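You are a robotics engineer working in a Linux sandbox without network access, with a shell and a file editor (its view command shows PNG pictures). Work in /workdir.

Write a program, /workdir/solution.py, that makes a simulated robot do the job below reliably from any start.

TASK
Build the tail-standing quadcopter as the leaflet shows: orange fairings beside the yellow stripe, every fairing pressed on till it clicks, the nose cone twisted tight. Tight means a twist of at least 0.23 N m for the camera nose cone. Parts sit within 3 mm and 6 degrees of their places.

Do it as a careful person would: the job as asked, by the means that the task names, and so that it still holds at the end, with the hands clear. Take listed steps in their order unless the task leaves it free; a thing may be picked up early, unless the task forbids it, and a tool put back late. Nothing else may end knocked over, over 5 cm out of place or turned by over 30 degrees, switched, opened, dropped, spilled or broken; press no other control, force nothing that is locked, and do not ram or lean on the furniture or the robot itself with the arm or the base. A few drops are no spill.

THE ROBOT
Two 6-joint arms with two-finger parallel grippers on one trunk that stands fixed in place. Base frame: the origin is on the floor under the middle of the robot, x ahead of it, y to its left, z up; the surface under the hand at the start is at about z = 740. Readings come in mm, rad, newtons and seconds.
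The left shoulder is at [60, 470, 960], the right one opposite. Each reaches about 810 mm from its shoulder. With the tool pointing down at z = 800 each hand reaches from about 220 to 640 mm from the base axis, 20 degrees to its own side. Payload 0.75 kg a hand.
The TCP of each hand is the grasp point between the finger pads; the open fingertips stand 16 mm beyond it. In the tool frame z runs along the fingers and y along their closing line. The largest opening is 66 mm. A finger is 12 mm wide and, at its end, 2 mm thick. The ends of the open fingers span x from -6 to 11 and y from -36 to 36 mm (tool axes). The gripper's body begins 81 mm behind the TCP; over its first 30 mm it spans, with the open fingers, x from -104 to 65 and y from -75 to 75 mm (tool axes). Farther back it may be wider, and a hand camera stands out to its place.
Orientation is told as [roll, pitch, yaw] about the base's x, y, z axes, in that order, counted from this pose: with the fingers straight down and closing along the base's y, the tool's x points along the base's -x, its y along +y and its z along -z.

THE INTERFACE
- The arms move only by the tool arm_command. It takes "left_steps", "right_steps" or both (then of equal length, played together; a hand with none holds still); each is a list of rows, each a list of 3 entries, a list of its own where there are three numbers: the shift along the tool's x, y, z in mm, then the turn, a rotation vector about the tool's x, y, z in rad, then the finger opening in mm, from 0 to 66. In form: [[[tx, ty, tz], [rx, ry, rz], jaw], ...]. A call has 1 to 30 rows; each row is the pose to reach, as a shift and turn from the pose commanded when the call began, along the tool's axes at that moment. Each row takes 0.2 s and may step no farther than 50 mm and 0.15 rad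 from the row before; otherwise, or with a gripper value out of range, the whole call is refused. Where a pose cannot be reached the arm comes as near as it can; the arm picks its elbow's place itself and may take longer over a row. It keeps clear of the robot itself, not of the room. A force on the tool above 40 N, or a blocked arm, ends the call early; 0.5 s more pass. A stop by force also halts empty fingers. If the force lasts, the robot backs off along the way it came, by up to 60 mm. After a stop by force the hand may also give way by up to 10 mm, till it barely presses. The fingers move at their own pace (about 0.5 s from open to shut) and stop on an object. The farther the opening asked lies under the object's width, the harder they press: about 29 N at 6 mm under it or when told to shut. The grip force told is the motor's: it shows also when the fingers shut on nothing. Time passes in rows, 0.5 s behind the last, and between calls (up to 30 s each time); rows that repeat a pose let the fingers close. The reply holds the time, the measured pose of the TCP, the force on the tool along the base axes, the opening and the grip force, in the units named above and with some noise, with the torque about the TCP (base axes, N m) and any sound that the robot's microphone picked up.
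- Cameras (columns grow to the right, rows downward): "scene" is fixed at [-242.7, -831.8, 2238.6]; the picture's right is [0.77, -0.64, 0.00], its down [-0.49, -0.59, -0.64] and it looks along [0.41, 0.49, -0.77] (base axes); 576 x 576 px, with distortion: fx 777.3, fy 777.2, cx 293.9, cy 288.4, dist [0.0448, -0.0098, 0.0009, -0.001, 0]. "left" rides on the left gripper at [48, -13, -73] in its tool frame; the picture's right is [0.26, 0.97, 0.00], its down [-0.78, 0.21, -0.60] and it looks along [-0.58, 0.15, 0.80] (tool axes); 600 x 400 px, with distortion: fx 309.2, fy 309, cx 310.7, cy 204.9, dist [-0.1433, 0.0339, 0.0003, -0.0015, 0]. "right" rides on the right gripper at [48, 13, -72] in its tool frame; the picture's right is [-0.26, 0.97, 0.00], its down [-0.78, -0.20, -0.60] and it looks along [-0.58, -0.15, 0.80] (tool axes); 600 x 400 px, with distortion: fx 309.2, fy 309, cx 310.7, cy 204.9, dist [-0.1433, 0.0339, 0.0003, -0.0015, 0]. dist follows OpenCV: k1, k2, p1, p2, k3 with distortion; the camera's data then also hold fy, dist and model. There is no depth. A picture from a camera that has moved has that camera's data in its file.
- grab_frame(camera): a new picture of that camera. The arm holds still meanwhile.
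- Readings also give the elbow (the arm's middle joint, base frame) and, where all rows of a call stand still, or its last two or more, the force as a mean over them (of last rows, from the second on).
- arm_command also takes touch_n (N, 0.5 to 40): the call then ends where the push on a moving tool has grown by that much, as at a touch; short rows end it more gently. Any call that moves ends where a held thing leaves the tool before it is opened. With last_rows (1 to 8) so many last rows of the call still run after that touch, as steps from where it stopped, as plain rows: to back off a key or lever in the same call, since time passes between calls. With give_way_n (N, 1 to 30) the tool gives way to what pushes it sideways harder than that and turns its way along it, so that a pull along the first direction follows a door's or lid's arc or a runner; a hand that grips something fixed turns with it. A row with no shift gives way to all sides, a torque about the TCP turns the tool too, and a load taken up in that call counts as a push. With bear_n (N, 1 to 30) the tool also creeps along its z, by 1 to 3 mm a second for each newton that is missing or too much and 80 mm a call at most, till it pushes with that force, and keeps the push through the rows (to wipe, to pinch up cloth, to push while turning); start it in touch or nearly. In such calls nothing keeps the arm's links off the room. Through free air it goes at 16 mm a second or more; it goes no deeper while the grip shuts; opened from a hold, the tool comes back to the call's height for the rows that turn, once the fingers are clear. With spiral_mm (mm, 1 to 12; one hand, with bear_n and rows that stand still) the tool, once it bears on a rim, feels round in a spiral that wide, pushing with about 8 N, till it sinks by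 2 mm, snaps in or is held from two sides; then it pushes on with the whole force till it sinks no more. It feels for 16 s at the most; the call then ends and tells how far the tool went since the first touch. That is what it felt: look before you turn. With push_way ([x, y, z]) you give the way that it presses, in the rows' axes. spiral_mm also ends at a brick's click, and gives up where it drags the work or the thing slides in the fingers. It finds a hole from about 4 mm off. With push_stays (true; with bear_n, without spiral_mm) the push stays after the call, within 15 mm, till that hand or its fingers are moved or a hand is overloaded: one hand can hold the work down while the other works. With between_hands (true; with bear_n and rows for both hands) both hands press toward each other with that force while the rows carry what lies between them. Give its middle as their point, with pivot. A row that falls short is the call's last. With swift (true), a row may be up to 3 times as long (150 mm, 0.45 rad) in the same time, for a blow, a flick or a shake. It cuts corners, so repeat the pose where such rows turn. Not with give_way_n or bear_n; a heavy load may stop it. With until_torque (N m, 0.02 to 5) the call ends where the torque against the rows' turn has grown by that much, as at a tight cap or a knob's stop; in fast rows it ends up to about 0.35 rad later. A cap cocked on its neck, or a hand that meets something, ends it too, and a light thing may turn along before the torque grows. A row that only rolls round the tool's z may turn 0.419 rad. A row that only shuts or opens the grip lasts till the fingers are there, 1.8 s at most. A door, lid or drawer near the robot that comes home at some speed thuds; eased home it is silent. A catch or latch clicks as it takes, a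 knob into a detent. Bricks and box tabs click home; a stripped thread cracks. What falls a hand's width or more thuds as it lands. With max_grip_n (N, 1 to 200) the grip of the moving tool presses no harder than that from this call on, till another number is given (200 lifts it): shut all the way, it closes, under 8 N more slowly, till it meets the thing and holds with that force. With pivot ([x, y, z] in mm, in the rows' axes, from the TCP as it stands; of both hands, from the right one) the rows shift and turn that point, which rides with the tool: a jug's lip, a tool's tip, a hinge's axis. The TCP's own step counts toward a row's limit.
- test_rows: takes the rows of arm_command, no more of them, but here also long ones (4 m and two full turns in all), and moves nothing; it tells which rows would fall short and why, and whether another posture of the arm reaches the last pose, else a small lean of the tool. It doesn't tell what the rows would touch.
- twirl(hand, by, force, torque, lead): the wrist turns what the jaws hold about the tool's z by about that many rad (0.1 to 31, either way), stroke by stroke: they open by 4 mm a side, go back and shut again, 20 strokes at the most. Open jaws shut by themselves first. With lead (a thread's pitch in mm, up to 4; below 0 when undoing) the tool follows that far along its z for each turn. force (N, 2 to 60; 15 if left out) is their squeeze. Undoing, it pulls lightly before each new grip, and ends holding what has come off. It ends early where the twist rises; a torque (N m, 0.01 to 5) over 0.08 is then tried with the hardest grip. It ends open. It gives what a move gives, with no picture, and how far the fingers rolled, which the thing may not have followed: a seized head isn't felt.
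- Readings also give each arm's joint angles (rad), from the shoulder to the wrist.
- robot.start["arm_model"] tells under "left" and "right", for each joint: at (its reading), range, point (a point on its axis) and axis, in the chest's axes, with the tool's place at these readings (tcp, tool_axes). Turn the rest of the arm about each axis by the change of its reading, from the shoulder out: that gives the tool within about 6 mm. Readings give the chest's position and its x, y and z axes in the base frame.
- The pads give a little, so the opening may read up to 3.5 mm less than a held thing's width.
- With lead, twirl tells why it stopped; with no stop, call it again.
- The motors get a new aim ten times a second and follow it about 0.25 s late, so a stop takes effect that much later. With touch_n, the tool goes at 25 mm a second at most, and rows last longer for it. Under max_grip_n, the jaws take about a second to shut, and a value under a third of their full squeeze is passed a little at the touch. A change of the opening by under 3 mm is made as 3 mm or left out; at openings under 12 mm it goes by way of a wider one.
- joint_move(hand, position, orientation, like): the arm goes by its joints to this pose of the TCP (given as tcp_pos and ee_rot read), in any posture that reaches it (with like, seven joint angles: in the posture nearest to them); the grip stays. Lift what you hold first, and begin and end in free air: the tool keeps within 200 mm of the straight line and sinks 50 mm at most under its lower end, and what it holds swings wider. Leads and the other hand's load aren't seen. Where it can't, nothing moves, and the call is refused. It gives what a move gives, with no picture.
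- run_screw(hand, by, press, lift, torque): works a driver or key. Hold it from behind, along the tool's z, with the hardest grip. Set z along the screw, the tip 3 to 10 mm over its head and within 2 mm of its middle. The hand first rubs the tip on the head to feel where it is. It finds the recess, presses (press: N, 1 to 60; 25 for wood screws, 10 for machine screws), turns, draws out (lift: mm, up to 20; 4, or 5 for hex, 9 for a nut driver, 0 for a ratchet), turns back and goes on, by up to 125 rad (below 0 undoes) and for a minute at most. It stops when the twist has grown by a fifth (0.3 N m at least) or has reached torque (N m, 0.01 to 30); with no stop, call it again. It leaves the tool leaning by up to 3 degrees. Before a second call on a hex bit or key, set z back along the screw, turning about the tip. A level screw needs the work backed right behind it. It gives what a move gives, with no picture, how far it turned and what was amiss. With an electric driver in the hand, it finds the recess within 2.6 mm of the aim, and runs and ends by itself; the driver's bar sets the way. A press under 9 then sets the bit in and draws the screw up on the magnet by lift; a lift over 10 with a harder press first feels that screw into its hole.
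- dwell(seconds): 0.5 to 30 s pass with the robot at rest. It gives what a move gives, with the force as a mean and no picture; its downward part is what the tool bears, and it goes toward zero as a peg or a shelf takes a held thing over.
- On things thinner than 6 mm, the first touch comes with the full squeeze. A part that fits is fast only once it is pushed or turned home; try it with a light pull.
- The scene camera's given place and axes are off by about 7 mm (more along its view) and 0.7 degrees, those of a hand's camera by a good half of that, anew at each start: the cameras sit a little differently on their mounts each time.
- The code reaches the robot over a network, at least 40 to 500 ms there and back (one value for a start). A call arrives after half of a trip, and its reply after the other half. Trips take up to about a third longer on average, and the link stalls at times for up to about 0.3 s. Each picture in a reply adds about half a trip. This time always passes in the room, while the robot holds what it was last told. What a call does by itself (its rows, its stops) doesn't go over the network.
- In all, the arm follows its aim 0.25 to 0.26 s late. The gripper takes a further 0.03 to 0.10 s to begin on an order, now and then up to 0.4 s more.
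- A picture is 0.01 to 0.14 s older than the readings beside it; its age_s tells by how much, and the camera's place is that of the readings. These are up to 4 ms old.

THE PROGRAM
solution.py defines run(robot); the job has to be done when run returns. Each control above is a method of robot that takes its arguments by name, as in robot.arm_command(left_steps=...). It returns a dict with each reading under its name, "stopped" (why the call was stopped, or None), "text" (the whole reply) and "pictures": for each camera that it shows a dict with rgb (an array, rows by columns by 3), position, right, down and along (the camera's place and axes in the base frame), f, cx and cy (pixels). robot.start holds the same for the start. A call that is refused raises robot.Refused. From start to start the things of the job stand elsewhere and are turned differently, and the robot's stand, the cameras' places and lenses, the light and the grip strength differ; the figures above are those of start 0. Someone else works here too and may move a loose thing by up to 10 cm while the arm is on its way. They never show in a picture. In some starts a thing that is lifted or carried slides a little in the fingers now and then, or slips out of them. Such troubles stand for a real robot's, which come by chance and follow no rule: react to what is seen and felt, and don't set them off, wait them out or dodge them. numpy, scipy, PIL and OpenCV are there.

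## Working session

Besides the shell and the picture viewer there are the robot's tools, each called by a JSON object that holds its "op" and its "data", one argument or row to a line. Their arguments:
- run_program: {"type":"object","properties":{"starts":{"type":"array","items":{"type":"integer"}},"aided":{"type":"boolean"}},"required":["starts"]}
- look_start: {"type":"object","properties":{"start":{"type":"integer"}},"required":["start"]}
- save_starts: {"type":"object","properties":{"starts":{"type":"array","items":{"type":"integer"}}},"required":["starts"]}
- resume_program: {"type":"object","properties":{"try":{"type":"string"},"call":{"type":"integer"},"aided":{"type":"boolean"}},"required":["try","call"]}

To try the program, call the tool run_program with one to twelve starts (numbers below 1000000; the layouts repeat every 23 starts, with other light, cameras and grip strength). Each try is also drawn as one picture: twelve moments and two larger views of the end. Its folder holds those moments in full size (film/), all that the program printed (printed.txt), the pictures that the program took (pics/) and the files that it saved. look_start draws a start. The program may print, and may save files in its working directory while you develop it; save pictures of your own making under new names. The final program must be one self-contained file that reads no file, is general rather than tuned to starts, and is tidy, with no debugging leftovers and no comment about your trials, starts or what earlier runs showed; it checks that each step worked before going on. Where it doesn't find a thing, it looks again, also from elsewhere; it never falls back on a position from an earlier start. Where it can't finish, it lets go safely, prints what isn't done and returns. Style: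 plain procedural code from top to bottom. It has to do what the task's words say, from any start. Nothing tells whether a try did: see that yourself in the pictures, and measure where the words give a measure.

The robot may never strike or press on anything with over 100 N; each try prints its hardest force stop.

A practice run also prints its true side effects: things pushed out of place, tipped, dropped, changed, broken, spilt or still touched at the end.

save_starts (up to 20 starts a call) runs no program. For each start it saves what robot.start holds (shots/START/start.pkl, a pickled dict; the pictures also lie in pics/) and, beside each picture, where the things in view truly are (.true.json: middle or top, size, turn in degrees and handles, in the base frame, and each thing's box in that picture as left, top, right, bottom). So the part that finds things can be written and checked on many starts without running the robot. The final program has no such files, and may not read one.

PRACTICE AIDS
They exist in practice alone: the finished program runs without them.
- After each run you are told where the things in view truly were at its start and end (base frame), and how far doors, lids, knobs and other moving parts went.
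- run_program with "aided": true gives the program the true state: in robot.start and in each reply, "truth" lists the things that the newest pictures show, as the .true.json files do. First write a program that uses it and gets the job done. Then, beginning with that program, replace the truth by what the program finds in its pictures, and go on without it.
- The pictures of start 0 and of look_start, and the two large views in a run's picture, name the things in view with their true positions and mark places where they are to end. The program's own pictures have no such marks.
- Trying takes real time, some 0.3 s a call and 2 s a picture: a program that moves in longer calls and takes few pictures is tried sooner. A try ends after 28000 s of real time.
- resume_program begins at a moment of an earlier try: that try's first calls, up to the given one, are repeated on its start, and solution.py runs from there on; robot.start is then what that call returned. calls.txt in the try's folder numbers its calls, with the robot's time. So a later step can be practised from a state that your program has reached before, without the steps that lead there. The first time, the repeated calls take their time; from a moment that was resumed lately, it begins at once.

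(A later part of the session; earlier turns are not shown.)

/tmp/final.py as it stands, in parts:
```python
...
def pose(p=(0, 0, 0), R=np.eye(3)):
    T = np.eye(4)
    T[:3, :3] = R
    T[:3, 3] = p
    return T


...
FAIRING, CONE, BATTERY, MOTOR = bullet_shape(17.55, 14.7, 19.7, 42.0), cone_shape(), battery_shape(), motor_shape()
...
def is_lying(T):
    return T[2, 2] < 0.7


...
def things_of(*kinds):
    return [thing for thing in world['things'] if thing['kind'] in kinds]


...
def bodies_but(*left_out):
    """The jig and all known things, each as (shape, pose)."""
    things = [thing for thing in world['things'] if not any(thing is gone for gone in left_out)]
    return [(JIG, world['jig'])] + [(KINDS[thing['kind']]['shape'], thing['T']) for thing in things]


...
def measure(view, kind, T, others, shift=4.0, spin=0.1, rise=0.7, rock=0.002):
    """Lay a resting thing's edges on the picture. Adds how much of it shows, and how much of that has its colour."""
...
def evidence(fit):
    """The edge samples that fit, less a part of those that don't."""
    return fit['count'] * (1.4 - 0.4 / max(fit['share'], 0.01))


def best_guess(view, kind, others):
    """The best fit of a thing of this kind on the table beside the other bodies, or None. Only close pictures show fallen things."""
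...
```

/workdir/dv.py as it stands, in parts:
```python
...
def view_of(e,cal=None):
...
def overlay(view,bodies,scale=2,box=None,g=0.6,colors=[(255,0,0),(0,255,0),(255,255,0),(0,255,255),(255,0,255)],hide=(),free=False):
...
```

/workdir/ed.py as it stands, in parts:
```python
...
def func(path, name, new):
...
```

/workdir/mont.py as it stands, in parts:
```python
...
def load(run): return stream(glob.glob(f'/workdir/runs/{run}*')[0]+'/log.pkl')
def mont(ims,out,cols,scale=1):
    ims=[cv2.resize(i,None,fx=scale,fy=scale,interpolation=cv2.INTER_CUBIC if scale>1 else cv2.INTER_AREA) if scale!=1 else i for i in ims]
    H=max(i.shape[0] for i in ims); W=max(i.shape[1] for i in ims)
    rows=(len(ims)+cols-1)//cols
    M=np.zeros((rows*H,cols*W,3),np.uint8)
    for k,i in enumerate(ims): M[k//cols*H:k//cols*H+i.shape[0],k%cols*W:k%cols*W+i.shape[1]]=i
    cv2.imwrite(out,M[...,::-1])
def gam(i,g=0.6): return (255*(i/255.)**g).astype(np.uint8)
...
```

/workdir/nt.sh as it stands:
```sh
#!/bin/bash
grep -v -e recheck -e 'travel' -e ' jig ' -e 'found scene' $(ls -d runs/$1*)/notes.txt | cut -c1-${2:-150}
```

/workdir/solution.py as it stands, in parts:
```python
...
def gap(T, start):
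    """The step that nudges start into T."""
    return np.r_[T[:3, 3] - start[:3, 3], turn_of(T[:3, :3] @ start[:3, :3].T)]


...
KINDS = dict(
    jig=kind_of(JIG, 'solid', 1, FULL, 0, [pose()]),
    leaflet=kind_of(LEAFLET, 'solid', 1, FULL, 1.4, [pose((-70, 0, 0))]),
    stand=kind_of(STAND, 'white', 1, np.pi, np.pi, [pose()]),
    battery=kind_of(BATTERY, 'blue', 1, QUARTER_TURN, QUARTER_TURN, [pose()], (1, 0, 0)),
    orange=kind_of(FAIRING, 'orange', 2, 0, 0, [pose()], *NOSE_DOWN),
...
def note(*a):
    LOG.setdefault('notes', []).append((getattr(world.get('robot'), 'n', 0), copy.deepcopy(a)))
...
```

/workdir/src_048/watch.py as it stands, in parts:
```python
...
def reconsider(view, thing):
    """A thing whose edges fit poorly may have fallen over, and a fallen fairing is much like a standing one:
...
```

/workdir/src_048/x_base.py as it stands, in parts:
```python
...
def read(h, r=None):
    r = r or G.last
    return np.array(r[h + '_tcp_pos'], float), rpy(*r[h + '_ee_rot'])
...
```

```bash
cd /workdir; f(){ ./nt.sh $1 130 | awk -v a=$2 -v b=$3 '$1>=a && $1<=b'; echo; }; f 048_start240 615 745; f 048_start236 125 232; f 048_start235 560 612; f 048_start237 410 425
```

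```text
615 CP 2 open 1209.20
615 MOVE battery right (bay,0) 1.30 46.00 [705.9 -123.8 740.7]
622 hover 2 [0.3 -0.7 -0.3]
623 gripped battery right 26.80 33.30
625 held battery [-1.4 -0.09 0.7 -0.00 0.02 -0.04] 0.61 88.70
627 held battery [-1.2 0.7 0.16 0.02 0.00 -0.01] 0.67 95.32
627 fuselage [0.24 -0.05 0.05] 0.63 10.03
635 hover 6 [-0.6 -0.15 0.4]
638 held battery [-0.8 -0.18 0.13 -0.00 0.01 -0.00] 0.76 104.00
638 fuselage [-0.07 -0.7 -0.14] 0.56 18.54
638 probe (bay,0) 0 [1.9 -0.4 55.4] [-1.1 1.1 8.1]
648 hover 8 [0.4 0.6 -0.3]
650 held battery [-0.10 -0.08 -0.04 -0.00 0.00 0.00] 0.76 103.93
650 fuselage [0.3 -0.13 0.09] 0.40 15.69
650 probe (bay,0) 0.50 [1.2 -0.24 55.2] [2.3 2.1 6.4]
654 hover 2 [-0.04 -0.25 -1.6]
656 held battery [0.03 -0.04 0.00 -0.00 -0.00 0.00] 0.74 100.77
656 fuselage [-0.00 -0.6 -0.20] 0.46 16.09
656 probe (bay,0) 1.00 [1.1 -0.02 55.3] [1.7 2.2 6.1]
664 hover 6 [-0.18 0.18 0.6]
667 held battery [-0.11 -0.09 -0.01 -0.00 0.00 0.00] 0.78 107.41
667 fuselage [0.16 -0.4 -0.15] 0.61 20.00
667 probe (bay,0) 1.50 [2.5 -0.6 55.3] [-0.5 -0.6 7.3]
670 hover 1 [-0.17 -0.3 -2.6]
672 held battery [-0.08 -0.02 -0.01 -0.00 0.00 0.00] 0.77 104.81
672 fuselage [0.3 -0.17 0.12] 0.48 19.31
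672 probe (bay,0) 2.00 [0.6 -0.3 55.2] [2.5 1.4 4.6]
675 hover 1 [-0.3 -0.04 -1.3]
677 held battery [0.06 -0.02 0.00 -0.00 -0.00 0.00] 0.76 103.28
677 fuselage [0.11 -0.7 -0.11] 0.32 11.53
677 probe (bay,0) 2.50 [1.2 -0.3 55.1] [1.5 1.5 7.4]
680 hover 1 [-0.23 -0.3 -2.7]
682 held battery [-0.10 -0.05 0.01 -0.00 0.00 0.00] 0.77 103.81
682 fuselage [0.3 -0.9 -0.11] 0.52 17.00
682 probe (bay,0) 3.00 [2.0 -0.8 55.2] [2.0 1.7 6.6]
690 hover 6 [0.21 -0.15 0.11]
692 held battery [0.03 -0.07 -0.01 -0.00 0.00 -0.00] 0.77 108.03
692 fuselage [0.3 -0.7 -0.11] 0.47 14.57
692 probe (bay,0) 3.50 [1.9 -0.8 55.8] [-1.3 -1.5 4.9]
696 hover 2 [-0.21 -0.4 -2.1]
698 held battery [0.00 0.00 0.03 0.00 -0.00 -0.00] 0.79 108.69
698 fuselage [-0.11 -0.6 -0.15] 0.42 14.59
698 probe (bay,0) 4.00 [0.7 -0.3 55.5] [2.5 2.6 4.2]
701 hover 1 [0.3 -0.3 -2.0]
703 held battery [-0.00 -0.03 -0.01 -0.00 0.00 0.00] 0.77 106.91
703 fuselage [0.3 -0.20 0.09] 0.37 14.89
703 probe (bay,0) 4.50 [0.7 -0.4 55.2] [3.0 3.2 5.5]
705 set aside (table,350,120,30,z1.0) 1.26
707 held battery [-0.9 0.22 -0.5 0.01 0.02 -0.00] 0.79 109.29
715 CP 2 open 1382.00
715 MOVE battery right (bay,0) 0.73 33.00 [352.1 119.7 739.1]
723 hover 3 [0.3 -0.4 1.0]
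724 gripped battery right 26.80 33.40
726 held battery [-0.23 0.4 1.5 -0.00 -0.02 -0.01] 0.79 148.06
728 held battery [-0.14 0.4 0.11 0.00 -0.00 0.01] 0.72 133.88
728 fuselage [-0.3 -0.15 -0.02] 0.86 71.98
734 hover 4 [-0.09 0.15 1.9]
736 held battery [-0.3 -0.24 0.07 -0.01 0.00 0.00] 0.78 123.64
736 fuselage [-0.5 -0.5 0.12] 0.61 85.07
736 probe (bay,0) 0 [0.8 -0.12 49.9] [5.5 7.0 1.7]
738 held up [1.1 0.6 31.6] 5.72
741 release (bay,0) [0.7 0.4 13.5]
745 seated battery (bay,0) [-0.5 -0.11 -0.3 -0.01] 0.59 0.78 0.18 
745 fitted (bay,0) True True [-0.5 -0.11 -0.3 0.00 -0.00 -0.01]

131 seated wing (slot,0) [0.4 -0.4 -0.8 -0.02] 0.65 0.92 0.92 
131 fitted (slot,0) True True [0.4 -0.4 -0.8 -0.00 0.00 -0.02]
132 CP 13 open 285.80
132 MOVE wing left (slot,3) 1.93 45.00 [398.1 224.4 739.5]
138 hover 1 [-0.5 -0.5 0.05]
139 gripped wing left 11.40 33.40
141 held wing [-0.4 0.00 -0.22 0.01 0.00 0.01] 0.58 115.67
143 held wing [-0.4 -0.09 -0.03 0.00 0.01 0.04] 0.54 104.24
143 fuselage [-0.3 0.07 -0.06] 0.48 27.85
148 hover 3 [-0.5 -0.3 -0.8]
151 held wing [-0.8 -0.3 -0.24 -0.00 -0.01 0.01] 0.55 92.40
151 fuselage [0.19 0.16 0.18] 0.53 49.45
151 probe (slot,3) 0 [2.5 0.6 65.2] [3.0 -2.9 6.4]
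157 hover 4 [0.3 -0.17 -0.08]
160 held wing [-1.1 -0.24 0.12 -0.01 0.03 0.01] 0.57 83.37
160 fuselage [-0.08 0.3 0.07] 0.51 46.12
160 probe (slot,3) 0.50 [1.3 0.22 65.1] [0.00 -0.8 6.1]
164 hover 2 [0.06 -0.3 -0.8]
167 held wing [-0.4 -0.10 -0.02 -0.00 0.00 0.01] 0.58 76.66
167 fuselage [0.9 0.10 0.14] 0.52 47.69
167 probe (slot,3) 1.00 [1.5 1.2 64.8] [-3.0 2.1 7.3]
171 hover 2 [-0.05 -0.21 -0.8]
174 held wing [0.21 -0.00 -0.06 0.00 -0.01 0.01] 0.60 80.34
174 fuselage [-0.5 0.3 -0.01] 0.50 41.68
174 probe (slot,3) 1.50 [1.9 1.0 64.8] [1.3 -3.2 5.9]
178 hover 2 [-0.01 0.16 -0.6]
181 held wing [-0.3 -0.04 0.06 -0.00 0.01 0.01] 0.60 85.24
181 fuselage [-0.5 0.04 0.09] 0.52 43.42
181 probe (slot,3) 2.00 [2.5 0.3 65.0] [0.7 -2.0 5.7]
187 hover 4 [0.4 0.4 0.8]
190 held wing [0.17 0.01 -0.05 0.00 -0.01 0.00] 0.61 87.28
190 fuselage [0.06 0.12 -0.12] 0.51 42.61
190 probe (slot,3) 2.50 [2.8 0.9 64.6] [1.1 -2.6 6.8]
195 hover 3 [-0.3 0.18 -0.7]
198 held wing [-0.10 0.01 0.03 0.00 0.00 -0.00] 0.61 86.41
198 fuselage [-0.3 -0.02 -0.07] 0.44 38.01
198 probe (slot,3) 3.00 [1.8 1.6 64.9] [1.7 -2.2 5.3]
205 hover 5 [-0.00 -0.4 -0.7]
208 held wing [-0.3 0.01 0.13 0.00 0.01 -0.00] 0.61 86.15
208 fuselage [0.3 0.08 0.17] 0.47 41.10
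208 probe (slot,3) 3.50 [1.5 2.0 65.1] [3.8 -5.7 5.9]
215 hover 5 [-0.4 -0.3 0.18]
218 held wing [0.4 0.01 -0.11 0.00 -0.02 0.00] 0.63 90.10
218 fuselage [0.5 -0.05 0.19] 0.52 47.17
218 probe (slot,3) 4.00 [2.5 0.01 64.8] [0.9 -3.2 7.2]
226 hover 6 [0.21 -0.7 -0.3]
229 held wing [-0.14 -0.01 0.04 -0.00 0.00 -0.00] 0.60 85.11
229 fuselage [0.5 -0.18 0.22] 0.50 46.40
229 probe (slot,3) 4.50 [1.6 -0.3 65.0] [3.1 -5.0 6.8]
231 set aside (table,350,0,-120,z1.0) 1.50

560 release (cap,2) [0.9 1.1 -0.10]
564 seated orange (cap,2) [0.5 1.0 -0.3 1.0] 0.92 1.00 0.77 
564 fitted (cap,2) True True [0.5 1.0 -0.3 -0.00 0.00 1.0]
565 CP 2 open 1121.20
565 MOVE battery right (bay,0) 0.23 33.00 [692.0 -190.2 740.9]
571 hover 1 [0.5 -0.6 -0.16]
572 gripped battery right 27.00 33.30
574 held battery [1.6 0.03 -0.7 0.01 -0.05 -0.04] 0.69 157.50
576 held battery [-0.6 0.24 0.10 0.00 0.01 -0.00] 0.53 119.69
576 fuselage [1.2 -0.3 0.4] 0.72 84.42
583 hover 5 [0.12 0.3 1.3]
586 held battery [-0.5 0.08 0.10 0.00 0.01 -0.01] 0.51 94.47
586 fuselage [0.8 -0.4 0.07] 0.64 103.79
586 probe (bay,0) 0 [2.6 -0.7 51.8] [4.7 6.9 6.1]
587 held up [3.4 2.9 45.5] 5.69
589 held up [3.0 2.8 39.2] 6.62
591 held up [3.3 2.8 35.1] 8.40
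594 held battery [-1.6 0.3 2.2 -0.00 0.05 0.03] 0.72 164.43
594 fuselage [0.21 -0.6 -0.00] 0.72 87.83
599 hover 2 [-0.3 0.08 -1.5]
601 held battery [-1.7 -0.7 -0.5 -0.00 0.04 -0.03] 0.55 105.38
601 fuselage [-0.17 -0.9 0.09] 0.59 101.93
601 probe (bay,0) 0 [-1.1 -0.23 50.4] [0.7 1.6 3.2]
603 held up [0.08 -0.5 31.2] 4.80
605 release (bay,0) [0.3 -0.5 24.7]
609 seated battery (bay,0) [-0.04 -0.09 -0.6 -0.01] 0.62 0.77 0.18 
609 fitted (bay,0) True True [-0.04 -0.09 -0.6 -0.00 -0.00 -0.01]
610 CP 1 open 1198.90
610 MOVE cone right (nose,0) 0.23 33.00 [692.6 -264.4 740.5]
612 lens True 3.78 0.89

411 seated white (cap,0) [0.8 -0.4 -0.11 -0.13] 0.99 1.00 0.79 
411 fitted (cap,0) True True [0.8 -0.4 -0.11 -0.00 0.00 -0.13]
412 CP 5 open 768.30
412 MOVE white right (cap,3) 1.60 51.00 [497.4 -367.5 740.4]
415 reconsidered white [-0.4 14.2 19.0 1.3 -1.3 1.2]
415 replan white [-0.3 13.7 19.0 1.3 -1.3 1.2] inf
417 CP 5 open 788.50
417 MOVE white right (table,295,180,0,z1.0) 1.14 50.00 [497.1 -353.7 759.4]
419 reconsidered white [-0.17 -14.3 -11.1 -1.1 1.1 -1.2]
419 replan white [0.16 -13.4 -18.8 -1.3 1.3 -1.2] inf
421 CP 5 open 801.50
421 MOVE white right (cap,3) 2.66 56.00 [497.2 -367.1 740.6]
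```

```bash
cd /workdir; cat > t44.py <<'E'
from dv import *
L={e['n']:e for e in load('048_start237')}
ims=[]
for n in [k for k in L if 412<k<424]:
    e=L[n]; v=view_of(e)
    th=min(things_of('white'),key=lambda t:np.linalg.norm(t['T'][:2,3]-[497,-365]))
    others=bodies_but(th)
    stand=measure(v,'white',pose((497.4,-367.5,740.4)),others); lie=best_guess(v,'white',others)
    print(n,'stand %.2f %.0f col %.2f ev %.0f'%(stand['share'],stand['count'],stand['colour'],evidence(stand)),'guess',is_lying(lie['T']),'%.2f %.0f col %.2f ev %.0f'%(lie['share'],lie['count'],lie['colour'],evidence(lie)))
    ims+= [overlay(v,[],3,((497,-365,760),130,130)),overlay(v,[(FAIRING,stand['T']),(FAIRING,lie['T'])],3,((497,-365,760),130,130))]
mont(ims[:8],'v/a.png',4)
E
python3 t44.py
```

```text
415 stand 0.39 33 col 1.00 ev 13 guess True 0.53 41 col 1.00 ev 26
419 stand 0.99 75 col 1.00 ev 75 guess False 0.99 75 col 1.00 ev 75
```

View /workdir/v/a.png

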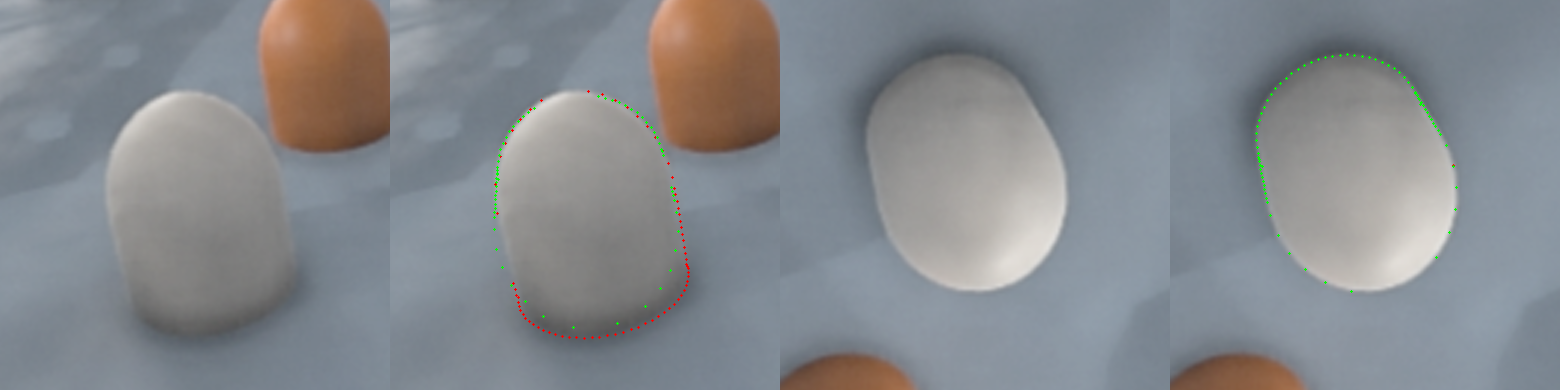

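```bash
cd /workdir; cat > edit20.py <<'E'
from ed import *
func('watch.py','reconsider','''def reconsider(view, thing):
    """A thing whose edges fit poorly may have fallen over, and a fallen fairing is much like a standing one:
    take the pose that fits clearly better, if there is one."""
    old, fairing = thing['fit'], KINDS[thing['kind']]['shape'] is FAIRING
    fit = best_guess(view, thing['kind'], bodies_but(thing)) if fairing or old['share'] < 0.6 else None
    if fit and np.linalg.norm((fit['T'] - thing['T'])[:2, 3]) < 90 and evidence(fit) > 1.25 * evidence(old) + 10:
        if fit['share'] + fit['colour'] > old['share'] + old['colour'] - 0.05 and (fit['share'] > 0.6 or not fairing):
            note('reconsidered', thing['kind'], gap(fit['T'], thing['T']))
            thing.update(T=fit['T'], fit=fit)
''')
E
python3 edit20.py; python3 fin.py; python3 -c "import ast;ast.parse(open('solution.py').read())"; grep -n "note(\|stage(\|pickle\|open(" solution.py | head; cp solution.py final_049.py
```

```text
unused top set()
lines 2535 longest 139 over 140: 0
```

{"op": "run_program", "data": {
  "starts": [241,242,243,244,245,246,248,249,250,251]
}}

```text
start 241: the program ran to its end; ended at 1188 s after 627 calls; force stops 0; side effects: none; picture: runs/049_start241/film.png
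truly, at the start (base frame, mm): wing middle [521.0, 138.0, 772.0], turned -27.0 degrees; wing motor middle [466.0, -140.0, 771.0], turned 6.0 degrees; wing middle [490.0, 229.0, 772.0], turned -7.0 degrees; wing motor middle [472.0, -194.0, 771.0], turned 6.0 degrees; wing middle [511.0, 310.0, 772.0], turned -7.0 degrees; wing motor middle [478.0, -248.0, 771.0], turned 6.0 degrees; wing middle [561.0, 397.0, 772.0], turned -10.0 degrees; wing motor middle [484.0, -301.0, 771.0], turned 6.0 degrees; blue battery middle [674.0, -160.0, 777.0], turned -42.0 degrees; white fairing middle [595.0, -237.0, 761.0], turned 22.0 degrees; white fairing middle [651.0, -359.0, 761.0], turned -31.0 degrees; orange fairing middle [607.0, -154.0, 761.0], turned -22.0 degrees; orange fairing middle [555.0, -311.0, 761.0], turned -17.0 degrees; camera nose cone middle [668.0, -280.0, 778.0], turned -87.0 degrees; striped fuselage middle [525.0, 0.0, 812.0], turned -90.0 degrees; motor stand middle [475.0, -221.0, 759.0], turned -84.0 degrees
truly, at the end (base frame, mm): wing middle [480.0, -44.0, 838.0], turned -136.0 degrees; wing motor middle [589.0, 63.0, 811.0], turned -49.0 degrees; wing middle [569.0, -44.0, 838.0], turned -45.0 degrees; wing middle [570.0, 44.0, 838.0], turned 45.0 degrees; wing motor middle [462.0, 64.0, 811.0], turned 28.0 degrees; wing middle [481.0, 45.0, 838.0], turned 135.0 degrees; wing motor middle [460.0, -63.0, 811.0], turned 85.0 degrees; white fairing middle [589.0, 63.0, 839.0], turned -169.0 degrees; white fairing middle [588.0, -64.0, 839.0], turned -13.0 degrees; orange fairing middle [462.0, 64.0, 839.0], turned -81.0 degrees; orange fairing middle [461.0, -63.0, 839.0], turned 42.0 degrees; camera nose cone middle [525.0, 0.0, 909.0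], turned -90.0 degrees
The quadcopter is built.

start 242: the program ran to its end; ended at 1451 s after 718 calls; force stops 0; side effects: none; picture: runs/049_start242/film.png
truly, at the start (base frame, mm): wing middle [486.0, 124.0, 772.0], turned 22.0 degrees; wing motor middle [375.0, -211.0, 771.0], turned 33.0 degrees; wing middle [549.0, 213.0, 772.0], turned -8.0 degrees; wing motor middle [404.0, -256.0, 771.0], turned 33.0 degrees; wing middle [532.0, 271.0, 772.0], turned -2.0 degrees; wing motor middle [434.0, -301.0, 771.0], turned 33.0 degrees; wing middle [491.0, 363.0, 772.0], turned -19.0 degrees; wing motor middle [464.0, -346.0, 771.0], turned 33.0 degrees; blue battery middle [644.0, -168.0, 777.0], turned -37.0 degrees; white fairing middle [572.0, -237.0, 761.0], turned 32.0 degrees; white fairing middle [702.0, -325.0, 761.0], turned 29.0 degrees; orange fairing middle [559.0, -118.0, 761.0], turned -15.0 degrees; orange fairing middle [568.0, -331.0, 761.0], turned -25.0 degrees; camera nose cone middle [745.0, -180.0, 778.0], turned -102.0 degrees; striped fuselage middle [525.0, 0.0, 812.0], turned -90.0 degrees; motor stand middle [419.0, -278.0, 759.0], turned -57.0 degrees
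truly, at the end (base frame, mm): wing middle [570.0, 44.0, 838.0], turned 44.0 degrees; wing motor middle [590.0, 63.0, 811.0], turned 9.0 degrees; wing middle [481.0, 45.0, 838.0], turned 135.0 degrees; wing middle [569.0, -44.0, 838.0], turned -45.0 degrees; wing middle [481.0, -44.0, 838.0], turned -135.0 degrees; white fairing middle [590.0, 63.0, 839.0], turned 52.0 degrees; white fairing middle [589.0, -63.0, 839.0], turned 58.0 degrees; orange fairing middle [462.0, 64.0, 839.0], turned -111.0 degrees; orange fairing middle [461.0, -63.0, 839.0], turned -50.0 degrees; camera nose cone middle [525.0, 0.0, 909.0], turned -91.0 degrees; motor stand middle [417.0, -277.0, 759.0], turned -57.0 degrees
The quadcopter is built.

start 243: the program ran to its end; ended at 1174 s after 594 calls; force stops 0; side effects: none; picture: runs/049_start243/film.png
truly, at the start (base frame, mm): wing middle [493.0, 153.0, 772.0], turned -12.0 degrees; wing motor middle [445.0, -209.0, 771.0], turned 17.0 degrees; wing middle [628.0, 124.0, 772.0], turned -31.0 degrees; wing motor middle [461.0, -261.0, 771.0], turned 17.0 degrees; wing middle [419.0, 246.0, 772.0], turned 18.0 degrees; wing motor middle [476.0, -312.0, 771.0], turned 17.0 degrees; wing middle [426.0, 380.0, 772.0], turned 2.0 degrees; wing motor middle [492.0, -364.0, 771.0], turned 17.0 degrees; blue battery middle [645.0, -152.0, 777.0], turned -73.0 degrees; white fairing middle [478.0, -132.0, 761.0], turned 23.0 degrees; white fairing middle [656.0, -367.0, 761.0], turned -23.0 degrees; orange fairing middle [577.0, -169.0, 761.0], turned 14.0 degrees; orange fairing middle [564.0, -297.0, 761.0], turned 4.0 degrees; camera nose cone middle [639.0, -279.0, 778.0], turned -89.0 degrees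; striped fuselage middle [525.0, 0.0, 812.0], turned -90.0 degrees; motor stand middle [469.0, -287.0, 759.0], turned -73.0 degrees
truly, at the end (base frame, mm): wing middle [570.0, -44.0, 838.0], turned -44.0 degrees; wing middle [480.0, -44.0, 838.0], turned -135.0 degrees; wing motor middle [462.0, 64.0, 811.0], turned 28.0 degrees; wing middle [481.0, 45.0, 838.0], turned 135.0 degrees; wing middle [570.0, 44.0, 838.0], turned 44.0 degrees; wing motor middle [589.0, 63.0, 811.0], turned 18.0 degrees; white fairing middle [590.0, 63.0, 839.0], turned 45.0 degrees; white fairing middle [589.0, -63.0, 839.0], turned -6.0 degrees; orange fairing middle [461.0, -63.0, 839.0], turned 93.0 degrees; orange fairing middle [462.0, 64.0, 839.0], turned -106.0 degrees; camera nose cone middle [525.0, 0.0, 909.0], turned -91.0 degrees
The quadcopter is built.

start 244: the program ran to its end; ended at 1086 s after 582 calls; force stops 0; side effects: none; picture: runs/049_start244/film.png
truly, at the start (base frame, mm): wing middle [561.0, 143.0, 772.0], turned -37.0 degrees; wing motor middle [350.0, -181.0, 771.0], turned 16.0 degrees; wing middle [533.0, 235.0, 772.0], turned 3.0 degrees; wing motor middle [364.0, -233.0, 771.0], turned 16.0 degrees; wing middle [586.0, 304.0, 772.0], turned 1.0 degrees; wing motor middle [379.0, -285.0, 771.0], turned 16.0 degrees; wing middle [464.0, 321.0, 772.0], turned 32.0 degrees; wing motor middle [393.0, -337.0, 771.0], turned 16.0 degrees; blue battery middle [697.0, -188.0, 777.0], turned -61.0 degrees; white fairing middle [590.0, -225.0, 761.0], turned 7.0 degrees; white fairing middle [485.0, -330.0, 761.0], turned -18.0 degrees; orange fairing middle [525.0, -182.0, 761.0], turned 4.0 degrees; orange fairing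 middle [571.0, -326.0, 761.0], turned -30.0 degrees; camera nose cone middle [664.0, -285.0, 778.0], turned -120.0 degrees; striped fuselage middle [525.0, 0.0, 812.0], turned -90.0 degrees; motor stand middle [371.0, -259.0, 759.0], turned -74.0 degrees
truly, at the end (base frame, mm): wing middle [480.0, -44.0, 838.0], turned -135.0 degrees; wing motor middle [588.0, 64.0, 811.0], turned 22.0 degrees; wing middle [569.0, -44.0, 838.0], turned -45.0 degrees; wing middle [569.0, 44.0, 838.0], turned 46.0 degrees; wing middle [481.0, 44.0, 838.0], turned 135.0 degrees; white fairing middle [588.0, -64.0, 839.0], turned 40.0 degrees; white fairing middle [588.0, 64.0, 839.0], turned 127.0 degrees; orange fairing middle [461.0, -63.0, 839.0], turned -52.0 degrees; orange fairing middle [462.0, 64.0, 839.0], turned -135.0 degrees; camera nose cone middle [525.0, 0.0, 909.0], turned -91.0 degrees
The quadcopter is built.

start 245: the program ran to its end; ended at 1079 s after 539 calls; force stops 0; side effects: none; picture: runs/049_start245/film.png
truly, at the start (base frame, mm): wing middle [435.0, 144.0, 772.0], turned 25.0 degrees; wing motor middle [336.0, -192.0, 771.0], turned 38.0 degrees; wing middle [479.0, 215.0, 772.0], turned 5.0 degrees; wing motor middle [369.0, -235.0, 771.0], turned 38.0 degrees; wing middle [434.0, 296.0, 772.0], turned -32.0 degrees; wing motor middle [401.0, -277.0, 771.0], turned 38.0 degrees; wing middle [463.0, 405.0, 772.0], turned -15.0 degrees; wing motor middle [434.0, -320.0, 771.0], turned 38.0 degrees; blue battery middle [638.0, -175.0, 777.0], turned -69.0 degrees; white fairing middle [654.0, -122.0, 761.0], turned 3.0 degrees; white fairing middle [639.0, -361.0, 761.0], turned 34.0 degrees; orange fairing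 middle [637.0, -53.0, 761.0], turned -34.0 degrees; orange fairing middle [573.0, -223.0, 761.0], turned 16.0 degrees; camera nose cone middle [688.0, -260.0, 778.0], turned -57.0 degrees; striped fuselage middle [525.0, 0.0, 812.0], turned -90.0 degrees; motor stand middle [385.0, -256.0, 759.0], turned -52.0 degrees
truly, at the end (base frame, mm): wing middle [570.0, 43.0, 838.0], turned 44.0 degrees; wing motor middle [589.0, 62.0, 811.0], turned 21.0 degrees; wing middle [569.0, -45.0, 838.0], turned -45.0 degrees; wing motor middle [462.0, -65.0, 811.0], turned 110.0 degrees; wing middle [481.0, 45.0, 838.0], turned 134.0 degrees; wing motor middle [463.0, 64.0, 811.0], turned 132.0 degrees; wing middle [481.0, -45.0, 838.0], turned -134.0 degrees; wing motor middle [589.0, -64.0, 811.0], turned 126.0 degrees; blue battery middle [290.0, 57.0, 777.0], turned 29.0 degrees; white fairing middle [589.0, -64.0, 839.0], turned 107.0 degrees; white fairing middle [589.0, 62.0, 839.0], turned -55.0 degrees; orange fairing middle [666.0, -73.0, 758.0], turned 76.0 degrees; orange fairing middle [463.0, 64.0, 839.0], turned -133.0 degrees; camera nose cone middle [688.0, -260.0, 778.0], turned -57.0 degrees
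Not done: orange in cap 2; battery in bay 0; cone in nose 0; nose cone twisted tight

start 246: the program ran to its end; ended at 1438 s after 641 calls; force stops 0; side effects: none; picture: runs/049_start246/film.png
truly, at the start (base frame, mm): wing middle [420.0, 103.0, 772.0], turned -12.0 degrees; wing motor middle [428.0, -108.0, 771.0], turned 17.0 degrees; wing middle [552.0, 138.0, 772.0], turned -2.0 degrees; wing motor middle [443.0, -160.0, 771.0], turned 17.0 degrees; wing middle [503.0, 277.0, 772.0], turned -18.0 degrees; wing motor middle [459.0, -212.0, 771.0], turned 17.0 degrees; wing middle [498.0, 412.0, 772.0], turned -24.0 degrees; wing motor middle [475.0, -263.0, 771.0], turned 17.0 degrees; blue battery middle [638.0, -130.0, 777.0], turned -70.0 degrees; white fairing middle [650.0, -237.0, 761.0], turned 8.0 degrees; white fairing middle [579.0, -232.0, 761.0], turned -38.0 degrees; orange fairing middle [577.0, -146.0, 761.0], turned -3.0 degrees; orange fairing middle [587.0, -302.0, 761.0], turned 1.0 degrees; camera nose cone middle [753.0, -171.0, 778.0], turned -65.0 degrees; motor stand middle [451.0, -186.0, 759.0], turned -73.0 degrees; striped fuselage middle [525.0, 0.0, 812.0], turned -90.0 degrees
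truly, at the end (base frame, mm): wing middle [481.0, -44.0, 838.0], turned -135.0 degrees; wing motor middle [588.0, 63.0, 811.0], turned -27.0 degrees; wing middle [570.0, -44.0, 838.0], turned -45.0 degrees; wing middle [569.0, 44.0, 838.0], turned 45.0 degrees; wing middle [481.0, 45.0, 838.0], turned 134.0 degrees; white fairing middle [589.0, -64.0, 839.0], turned 115.0 degrees; white fairing middle [589.0, 64.0, 839.0], turned 132.0 degrees; orange fairing middle [462.0, 64.0, 839.0], turned -104.0 degrees; orange fairing middle [462.0, -64.0, 839.0], turned -18.0 degrees; camera nose cone middle [525.0, 0.0, 909.0], turned -91.0 degrees
The quadcopter is built.

start 248: the program ran to its end; ended at 1075 s after 513 calls; force stops 0; side effects: none; picture: runs/049_start248/film.png
truly, at the start (base frame, mm): wing middle [569.0, 132.0, 772.0], turned -36.0 degrees; wing motor middle [421.0, -115.0, 771.0], turned 25.0 degrees; wing middle [457.0, 219.0, 772.0], turned -16.0 degrees; wing motor middle [445.0, -163.0, 771.0], turned 25.0 degrees; wing middle [569.0, 292.0, 772.0], turned 17.0 degrees; wing motor middle [468.0, -212.0, 771.0], turned 25.0 degrees; wing middle [474.0, 384.0, 772.0], turned -2.0 degrees; wing motor middle [491.0, -261.0, 771.0], turned 25.0 degrees; blue battery middle [651.0, -208.0, 777.0], turned -18.0 degrees; white fairing middle [570.0, -242.0, 761.0], turned 14.0 degrees; white fairing middle [682.0, -346.0, 761.0], turned -31.0 degrees; orange fairing middle [617.0, -142.0, 761.0], turned -4.0 degrees; orange fairing middle [605.0, -318.0, 761.0], turned 22.0 degrees; camera nose cone middle [763.0, -230.0, 778.0], turned -97.0 degrees; motor stand middle [456.0, -188.0, 759.0], turned -65.0 degrees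; striped fuselage middle [525.0, 0.0, 812.0], turned -90.0 degrees
truly, at the end (base frame, mm): wing middle [481.0, -45.0, 838.0], turned -135.0 degrees; wing motor middle [589.0, 63.0, 811.0], turned -29.0 degrees; wing middle [481.0, 44.0, 838.0], turned 133.0 degrees; wing motor middle [590.0, -63.0, 811.0], turned 110.0 degrees; wing middle [570.0, -44.0, 838.0], turned -43.0 degrees; wing motor middle [463.0, 64.0, 811.0], turned 55.0 degrees; wing middle [569.0, 44.0, 838.0], turned 45.0 degrees; wing motor middle [462.0, -64.0, 811.0], turned 124.0 degrees; blue battery middle [525.0, -1.0, 858.0], turned -46.0 degrees; white fairing middle [589.0, 63.0, 839.0], turned 67.0 degrees; white fairing middle [590.0, -63.0, 839.0], turned -12.0 degrees; orange fairing middle [462.0, -65.0, 839.0], turned 19.0 degrees; orange fairing middle [463.0, 64.0, 839.0], turned -79.0 degrees; camera nose cone middle [770.0, -164.0, 778.0], turned -95.0 degrees
Not done: cone in nose 0; nose cone twisted tight

start 249: the program ran to its end; ended at 1879 s after 839 calls; force stops 0; side effects: none; picture: runs/049_start249/film.png
truly, at the start (base frame, mm): wing middle [540.0, 142.0, 772.0], turned -24.0 degrees; wing motor middle [472.0, -132.0, 771.0], turned -7.0 degrees; wing middle [432.0, 229.0, 772.0], turned 12.0 degrees; wing motor middle [465.0, -186.0, 771.0], turned -7.0 degrees; wing middle [567.0, 230.0, 772.0], turned 8.0 degrees; wing motor middle [458.0, -239.0, 771.0], turned -7.0 degrees; wing middle [667.0, 369.0, 772.0], turned -7.0 degrees; wing motor middle [451.0, -293.0, 771.0], turned -7.0 degrees; blue battery middle [690.0, -186.0, 777.0], turned -17.0 degrees; white fairing middle [581.0, -235.0, 761.0], turned 30.0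 degrees; white fairing middle [707.0, -354.0, 761.0], turned -6.0 degrees; orange fairing middle [577.0, -131.0, 761.0], turned 2.0 degrees; orange fairing middle [565.0, -333.0, 761.0], turned 27.0 degrees; camera nose cone middle [736.0, -257.0, 778.0], turned -90.0 degrees; striped fuselage middle [525.0, 0.0, 812.0], turned -90.0 degrees
truly, at the end (base frame, mm): wing middle [569.0, 44.0, 838.0], turned 45.0 degrees; wing middle [481.0, 44.0, 838.0], turned 135.0 degrees; wing middle [569.0, -44.0, 838.0], turned -44.0 degrees; wing middle [480.0, -44.0, 838.0], turned -135.0 degrees; wing motor middle [588.0, 63.0, 811.0], turned -14.0 degrees; white fairing middle [589.0, 63.0, 839.0], turned 45.0 degrees; white fairing middle [589.0, -63.0, 839.0], turned 119.0 degrees; orange fairing middle [462.0, 64.0, 839.0], turned -89.0 degrees; orange fairing middle [461.0, -64.0, 839.0], turned -2.0 degrees; camera nose cone middle [525.0, 0.0, 909.0], turned -89.0 degrees
The quadcopter is built.

start 250: the program ran to its end; ended at 1559 s after 755 calls; force stops 0; side effects: none; picture: runs/049_start250/film.png
truly, at the start (base frame, mm): wing middle [506.0, 167.0, 772.0], turned 8.0 degrees; wing motor middle [415.0, -210.0, 771.0], turned 25.0 degrees; wing middle [619.0, 226.0, 772.0], turned -20.0 degrees; wing motor middle [438.0, -259.0, 771.0], turned 25.0 degrees; wing middle [475.0, 289.0, 772.0], turned -19.0 degrees; wing motor middle [461.0, -308.0, 771.0], turned 25.0 degrees; wing middle [496.0, 381.0, 772.0], turned 21.0 degrees; wing motor middle [484.0, -357.0, 771.0], turned 25.0 degrees; blue battery middle [674.0, -79.0, 777.0], turned -40.0 degrees; white fairing middle [659.0, -170.0, 761.0], turned -1.0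 degrees; white fairing middle [629.0, -400.0, 761.0], turned -4.0 degrees; orange fairing middle [471.0, -129.0, 761.0], turned 0.0 degrees; orange fairing middle [591.0, -194.0, 761.0], turned -11.0 degrees; camera nose cone middle [682.0, -240.0, 778.0], turned -76.0 degrees; motor stand middle [449.0, -284.0, 759.0], turned -65.0 degrees; striped fuselage middle [525.0, 0.0, 812.0], turned -90.0 degrees
truly, at the end (base frame, mm): wing middle [569.0, -45.0, 838.0], turned -46.0 degrees; wing middle [481.0, -44.0, 838.0], turned -135.0 degrees; wing middle [569.0, 44.0, 838.0], turned 45.0 degrees; wing middle [481.0, 44.0, 838.0], turned 135.0 degrees; wing motor middle [588.0, 64.0, 811.0], turned 53.0 degrees; white fairing middle [588.0, -64.0, 839.0], turned 80.0 degrees; white fairing middle [589.0, 64.0, 839.0], turned -163.0 degrees; orange fairing middle [461.0, -63.0, 839.0], turned -67.0 degrees; orange fairing middle [462.0, 64.0, 839.0], turned -103.0 degrees; camera nose cone middle [525.0, 0.0, 909.0], turned -90.0 degrees
The quadcopter is built.

start 251: the program ran to its end; ended at 1463 s after 695 calls; force stops 0; side effects: none; picture: runs/049_start251/film.png
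truly, at the start (base frame, mm): wing middle [426.0, 155.0, 772.0], turned -8.0 degrees; wing motor middle [461.0, -124.0, 771.0], turned -32.0 degrees; wing middle [586.0, 194.0, 772.0], turned 8.0 degrees; wing motor middle [433.0, -169.0, 771.0], turned -32.0 degrees; wing middle [455.0, 233.0, 772.0], turned 17.0 degrees; wing motor middle [404.0, -215.0, 771.0], turned -32.0 degrees; wing middle [438.0, 386.0, 772.0], turned 36.0 degrees; wing motor middle [376.0, -261.0, 771.0], turned -32.0 degrees; blue battery middle [692.0, -82.0, 777.0], turned -24.0 degrees; white fairing middle [538.0, -230.0, 761.0], turned -11.0 degrees; white fairing middle [553.0, -390.0, 761.0], turned 6.0 degrees; orange fairing middle [565.0, -163.0, 761.0], turned 23.0 degrees; orange fairing middle [477.0, -346.0, 761.0], turned 4.0 degrees; camera nose cone middle [661.0, -254.0, 778.0], turned -75.0 degrees; motor stand middle [419.0, -192.0, 759.0], turned -122.0 degrees; striped fuselage middle [525.0, 0.0, 812.0], turned -90.0 degrees
truly, at the end (base frame, mm): wing middle [481.0, -44.0, 838.0], turned -135.0 degrees; wing middle [569.0, -44.0, 838.0], turned -45.0 degrees; wing motor middle [588.0, 64.0, 811.0], turned -57.0 degrees; wing middle [480.0, 44.0, 838.0], turned 136.0 degrees; wing middle [569.0, 45.0, 838.0], turned 46.0 degrees; white fairing middle [588.0, -64.0, 839.0], turned -26.0 degrees; white fairing middle [588.0, 64.0, 839.0], turned 48.0 degrees; orange fairing middle [461.0, 63.0, 839.0], turned -51.0 degrees; orange fairing middle [462.0, -64.0, 839.0], turned 98.0 degrees; camera nose cone middle [525.0, 0.0, 909.0], turned -90.0 degrees
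The quadcopter is built.
```

View /workdir/runs/049_start245/film.png

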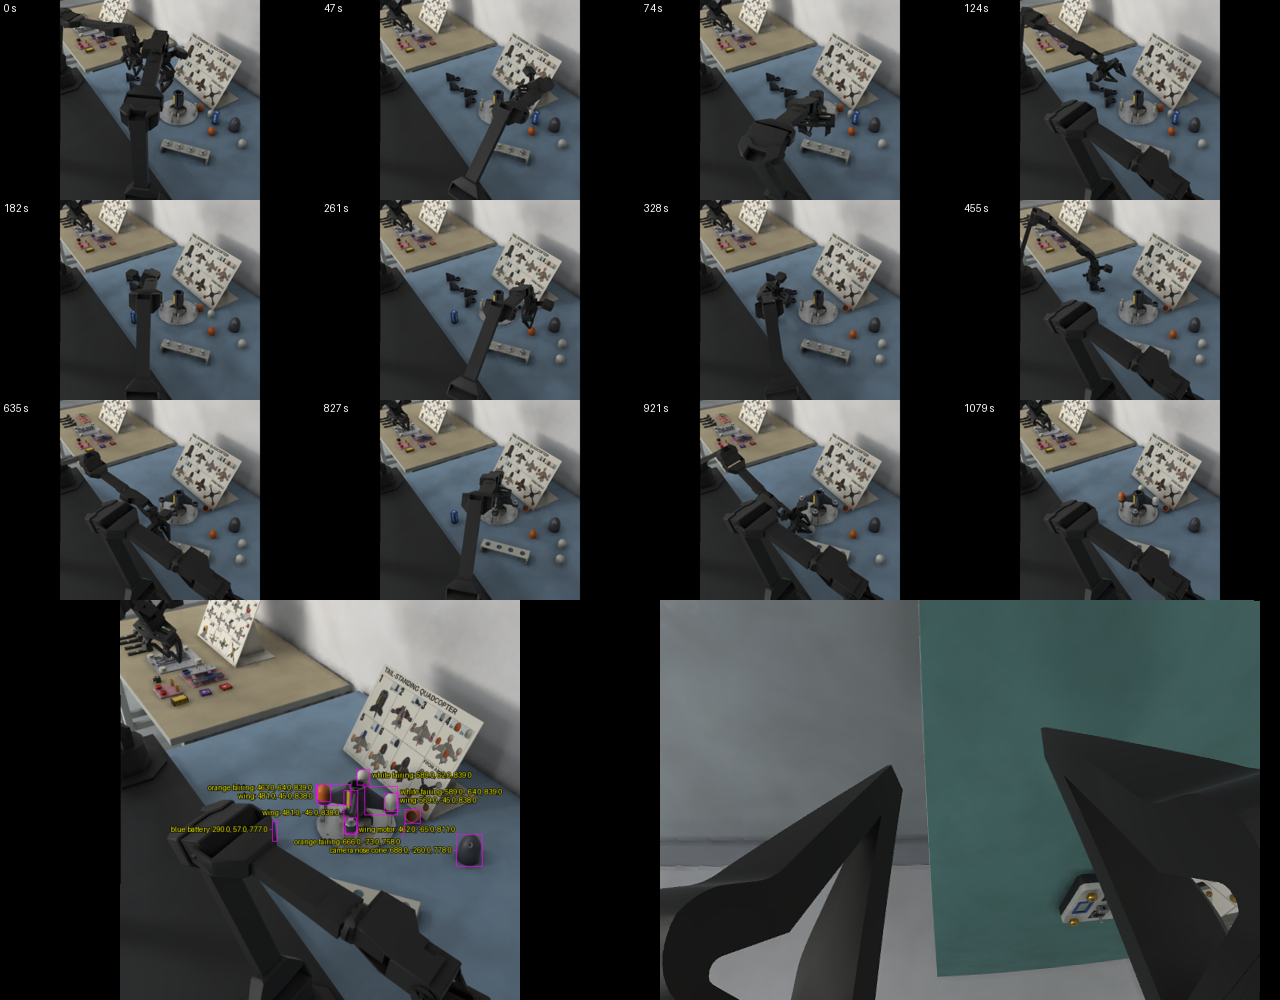

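View /workdir/runs/049_start248/film.png

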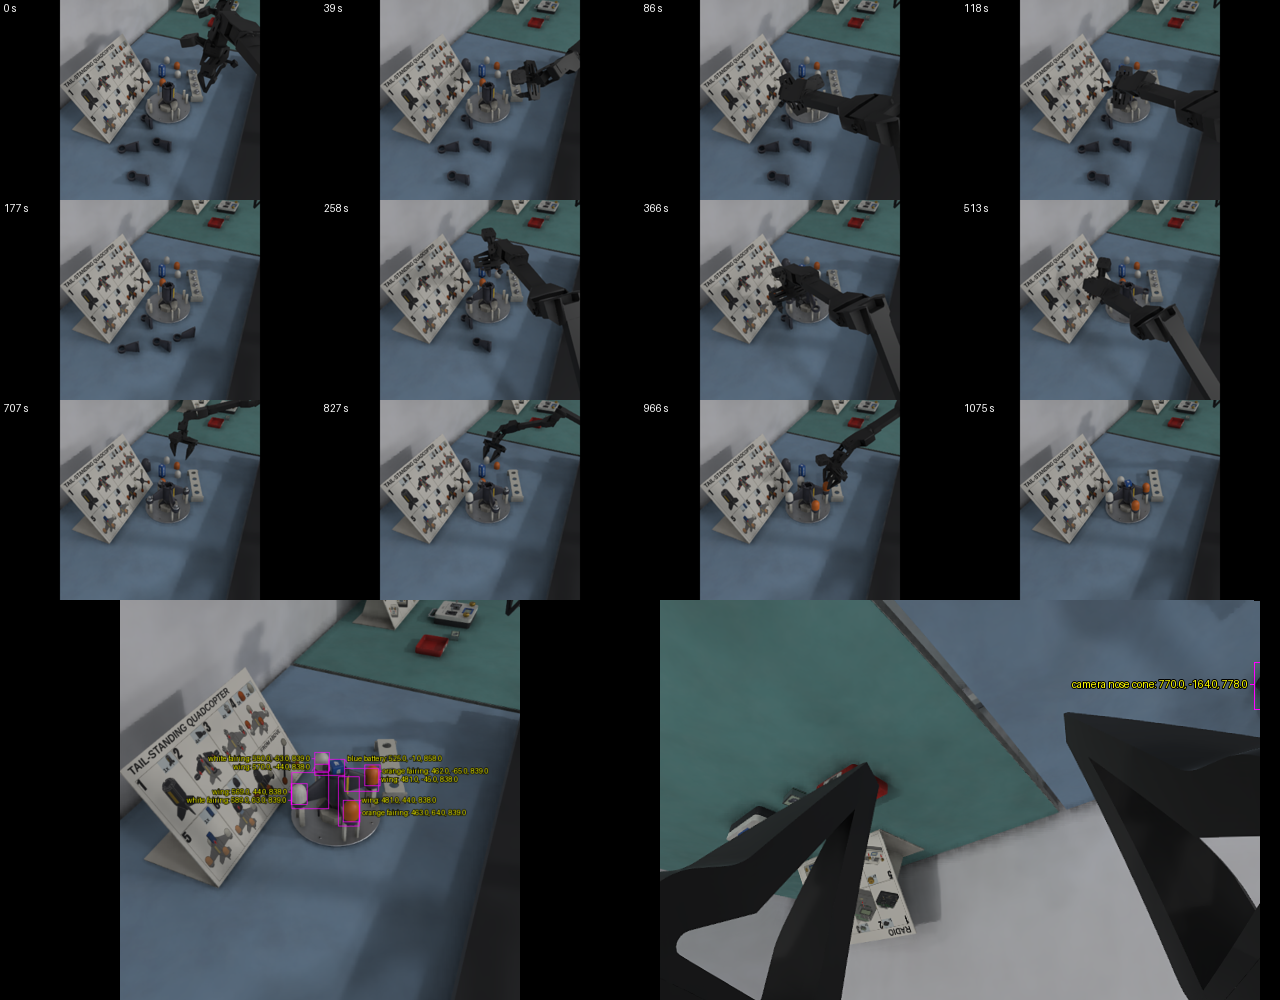

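```bash
cd /workdir; ls runs/049_start245 runs/049_start245/film; ls runs/049_start245/pics | grep png | tr '\n' ' '; sed -n 50,130p runs/049_start245/calls.txt | cut -c1-150 | tr '\n' '|'
```

```text
runs/049_start245:
calls.txt
film
film.png
pics
printed.txt
solution.py

runs/049_start245/film:
00_0s.png
01_47s.png
02_74s.png
03_124s.png
04_182s.png
05_261s.png
06_328s.png
07_455s.png
08_635s.png
09_827s.png
10_921s.png
11_1079s.png
000_left.png 000_right.png 000_scene.png 006_scene.png 010_right.png 013_right.png 016_right.png 019_right.png 021_right.png 024_right.png 027_right.png 030_right.png 032_right.png 035_right.png 037_right.png 041_left.png 044_left.png 047_left.png 049_left.png 052_left.png 054_left.png 057_left.png 060_left.png 062_left.png 065_left.png 067_left.png 071_right.png 074_right.png 082_right.png 085_right.png 093_right.png 095_right.png 098_right.png 107_right.png 110_right.png 117_right.png 120_right.png 122_right.png 132_right.png 134_right.png 137_right.png 142_right.png 144_right.png 152_right.png 155_right.png 157_right.png 163_right.png 166_right.png 173_right.png 175_right.png 178_right.png 184_right.png 186_right.png 196_right.png 203_right.png 207_left.png 210_left.png 212_left.png 218_left.png 220_left.png 227_left.png 232_left.png 237_right.png 241_left.png 243_left.png 251_left.png 253_left.png 260_left.png 263_left.png 265_left.png 271_left.png 273_left.png 280_left.png 289_left.png 291_left.png 293_left.png 301_left.png 304_left.png 311_left.png 316_right.png 318_right.png 323_right.png 325_right.png 331_right.png 341_right.png 345_left.png 347_left.png 354_left.png 356_left.png 363_left.png 365_left.png 370_left.png 374_left.png 377_right.png 379_right.png 385_right.png 388_right.png 398_right.png 400_right.png 404_right.png 406_right.png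 408_right.png 416_right.png 418_right.png 425_right.png 427_right.png 429_right.png 431_right.png 435_right.png 438_right.png 440_right.png 445_right.png 447_right.png 460_right.png 467_right.png 472_right.png 474_right.png 476_right.png 482_right.png 485_right.png 492_right.png 496_left.png 498_left.png 506_left.png 509_left.png 517_left.png 527_left.png 530_right.png 532_right.png 539_right.png 542_right.png 548_right.png 558_right.png 561_right.png 564_right.png 570_right.png 572_right.png 580_right.png 589_right.png 50 135.7 s arm_command|51 135.8 s grab_frame|52 144.4 s arm_command|53 150.7 s arm_command|54 150.8 s grab_frame|55 153.1 s arm_command|56 153.2 s grab_frame|57 155.2 s arm_command|58 157.9 s arm_command|59 160.5 s arm_command|60 163.1 s arm_command|61 164.7 s arm_command|62 166.6 s arm_command|63 166.7 s grab_frame|64 172.8 s arm_command|65 172.9 s grab_frame|66 174.7 s arm_command|67 176.2 s arm_command|68 177.4 s arm_command|69 178.4 s arm_command|70 180.1 s arm_command|71 182.3 s arm_command|72 182.4 s grab_frame|73 190.4 s arm_command|74 190.5 s grab_frame|75 193.6 s arm_command|76 193.7 s grab_frame|77 196.5 s arm_command|78 199.1 s arm_command|79 201.8 s arm_command|80 204.4 s arm_command|81 207.0 s arm_command|82 208.6 s arm_command|83 210.4 s arm_command|84 210.5 s grab_frame|85 215.3 s arm_command|86 215.4 s grab_frame|87 217.1 s arm_command|88 218.8 s arm_command|89 220.2 s arm_command|90 221.2 s arm_command|91 222.9 s arm_command|92 225.1 s arm_command|93 225.2 s grab_frame|94 234.6 s arm_command|95 234.8 s grab_frame|96 237.1 s arm_command|97 237.2 s grab_frame|98 238.9 s arm_command|99 241.5 s arm_command|100 243.2 s arm_command|101 245.2 s arm_command|102 246.1 s joint_move|103 247.1 s arm_command|104 248.7 s arm_command|105 250.9 s arm_command|106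 251.1 s grab_frame|107 258.5 s arm_command|108 258.6 s grab_frame|109 261.0 s arm_command|110 261.1 s grab_frame|111 263.3 s arm_command|112 266.0 s arm_command|113 267.6 s arm_command|114 269.4 s arm_command|115 269.5 s grab_frame|116 274.3 s arm_command|117 274.4 s grab_frame|118 276.1 s arm_command|119 277.8 s arm_command|120 279.5 s arm_command|121 280.5 s arm_command|122 282.3 s arm_command|123 284.6 s arm_command|124 284.9 s grab_frame|125 291.2 s arm_command|126 291.3 s grab_frame|127 294.4 s arm_command|128 294.5 s grab_frame|129 296.9 s arm_command|130 299.5 s arm_command|
```

```bash
cd /workdir; cat > pm.py <<'E'
import sys,cv2,glob,numpy as np
from mont import mont,gam
run=glob.glob('runs/'+sys.argv[1]+'*')[0]; ims=[]
for n in sys.argv[4:]:
    f=glob.glob(f'{run}/pics/{int(n):03d}_*.png')[0]; i=gam(cv2.imread(f)[...,::-1],0.7)
    if 'scene' not in f: i=i[::-1,::-1]
    i=i.copy(); cv2.putText(i,f.split('/')[-1],(5,15),0,0.5,(255,255,0),1); ims.append(i)
mont(ims,'v/a.png',int(sys.argv[2]),float(sys.argv[3]))
E
python3 pm.py 049_start245 3 1 120 122 132 134 137 142 144 152 155; ls runs/049_start248/pics | grep png | tail -12 | tr '\n' ' '
```

```text
502_right.png 512_right.png 522_right.png 524_right.png 526_right.png 534_right.png 536_right.png 548_right.png 555_right.png 557_right.png 560_right.png 563_right.png 
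```

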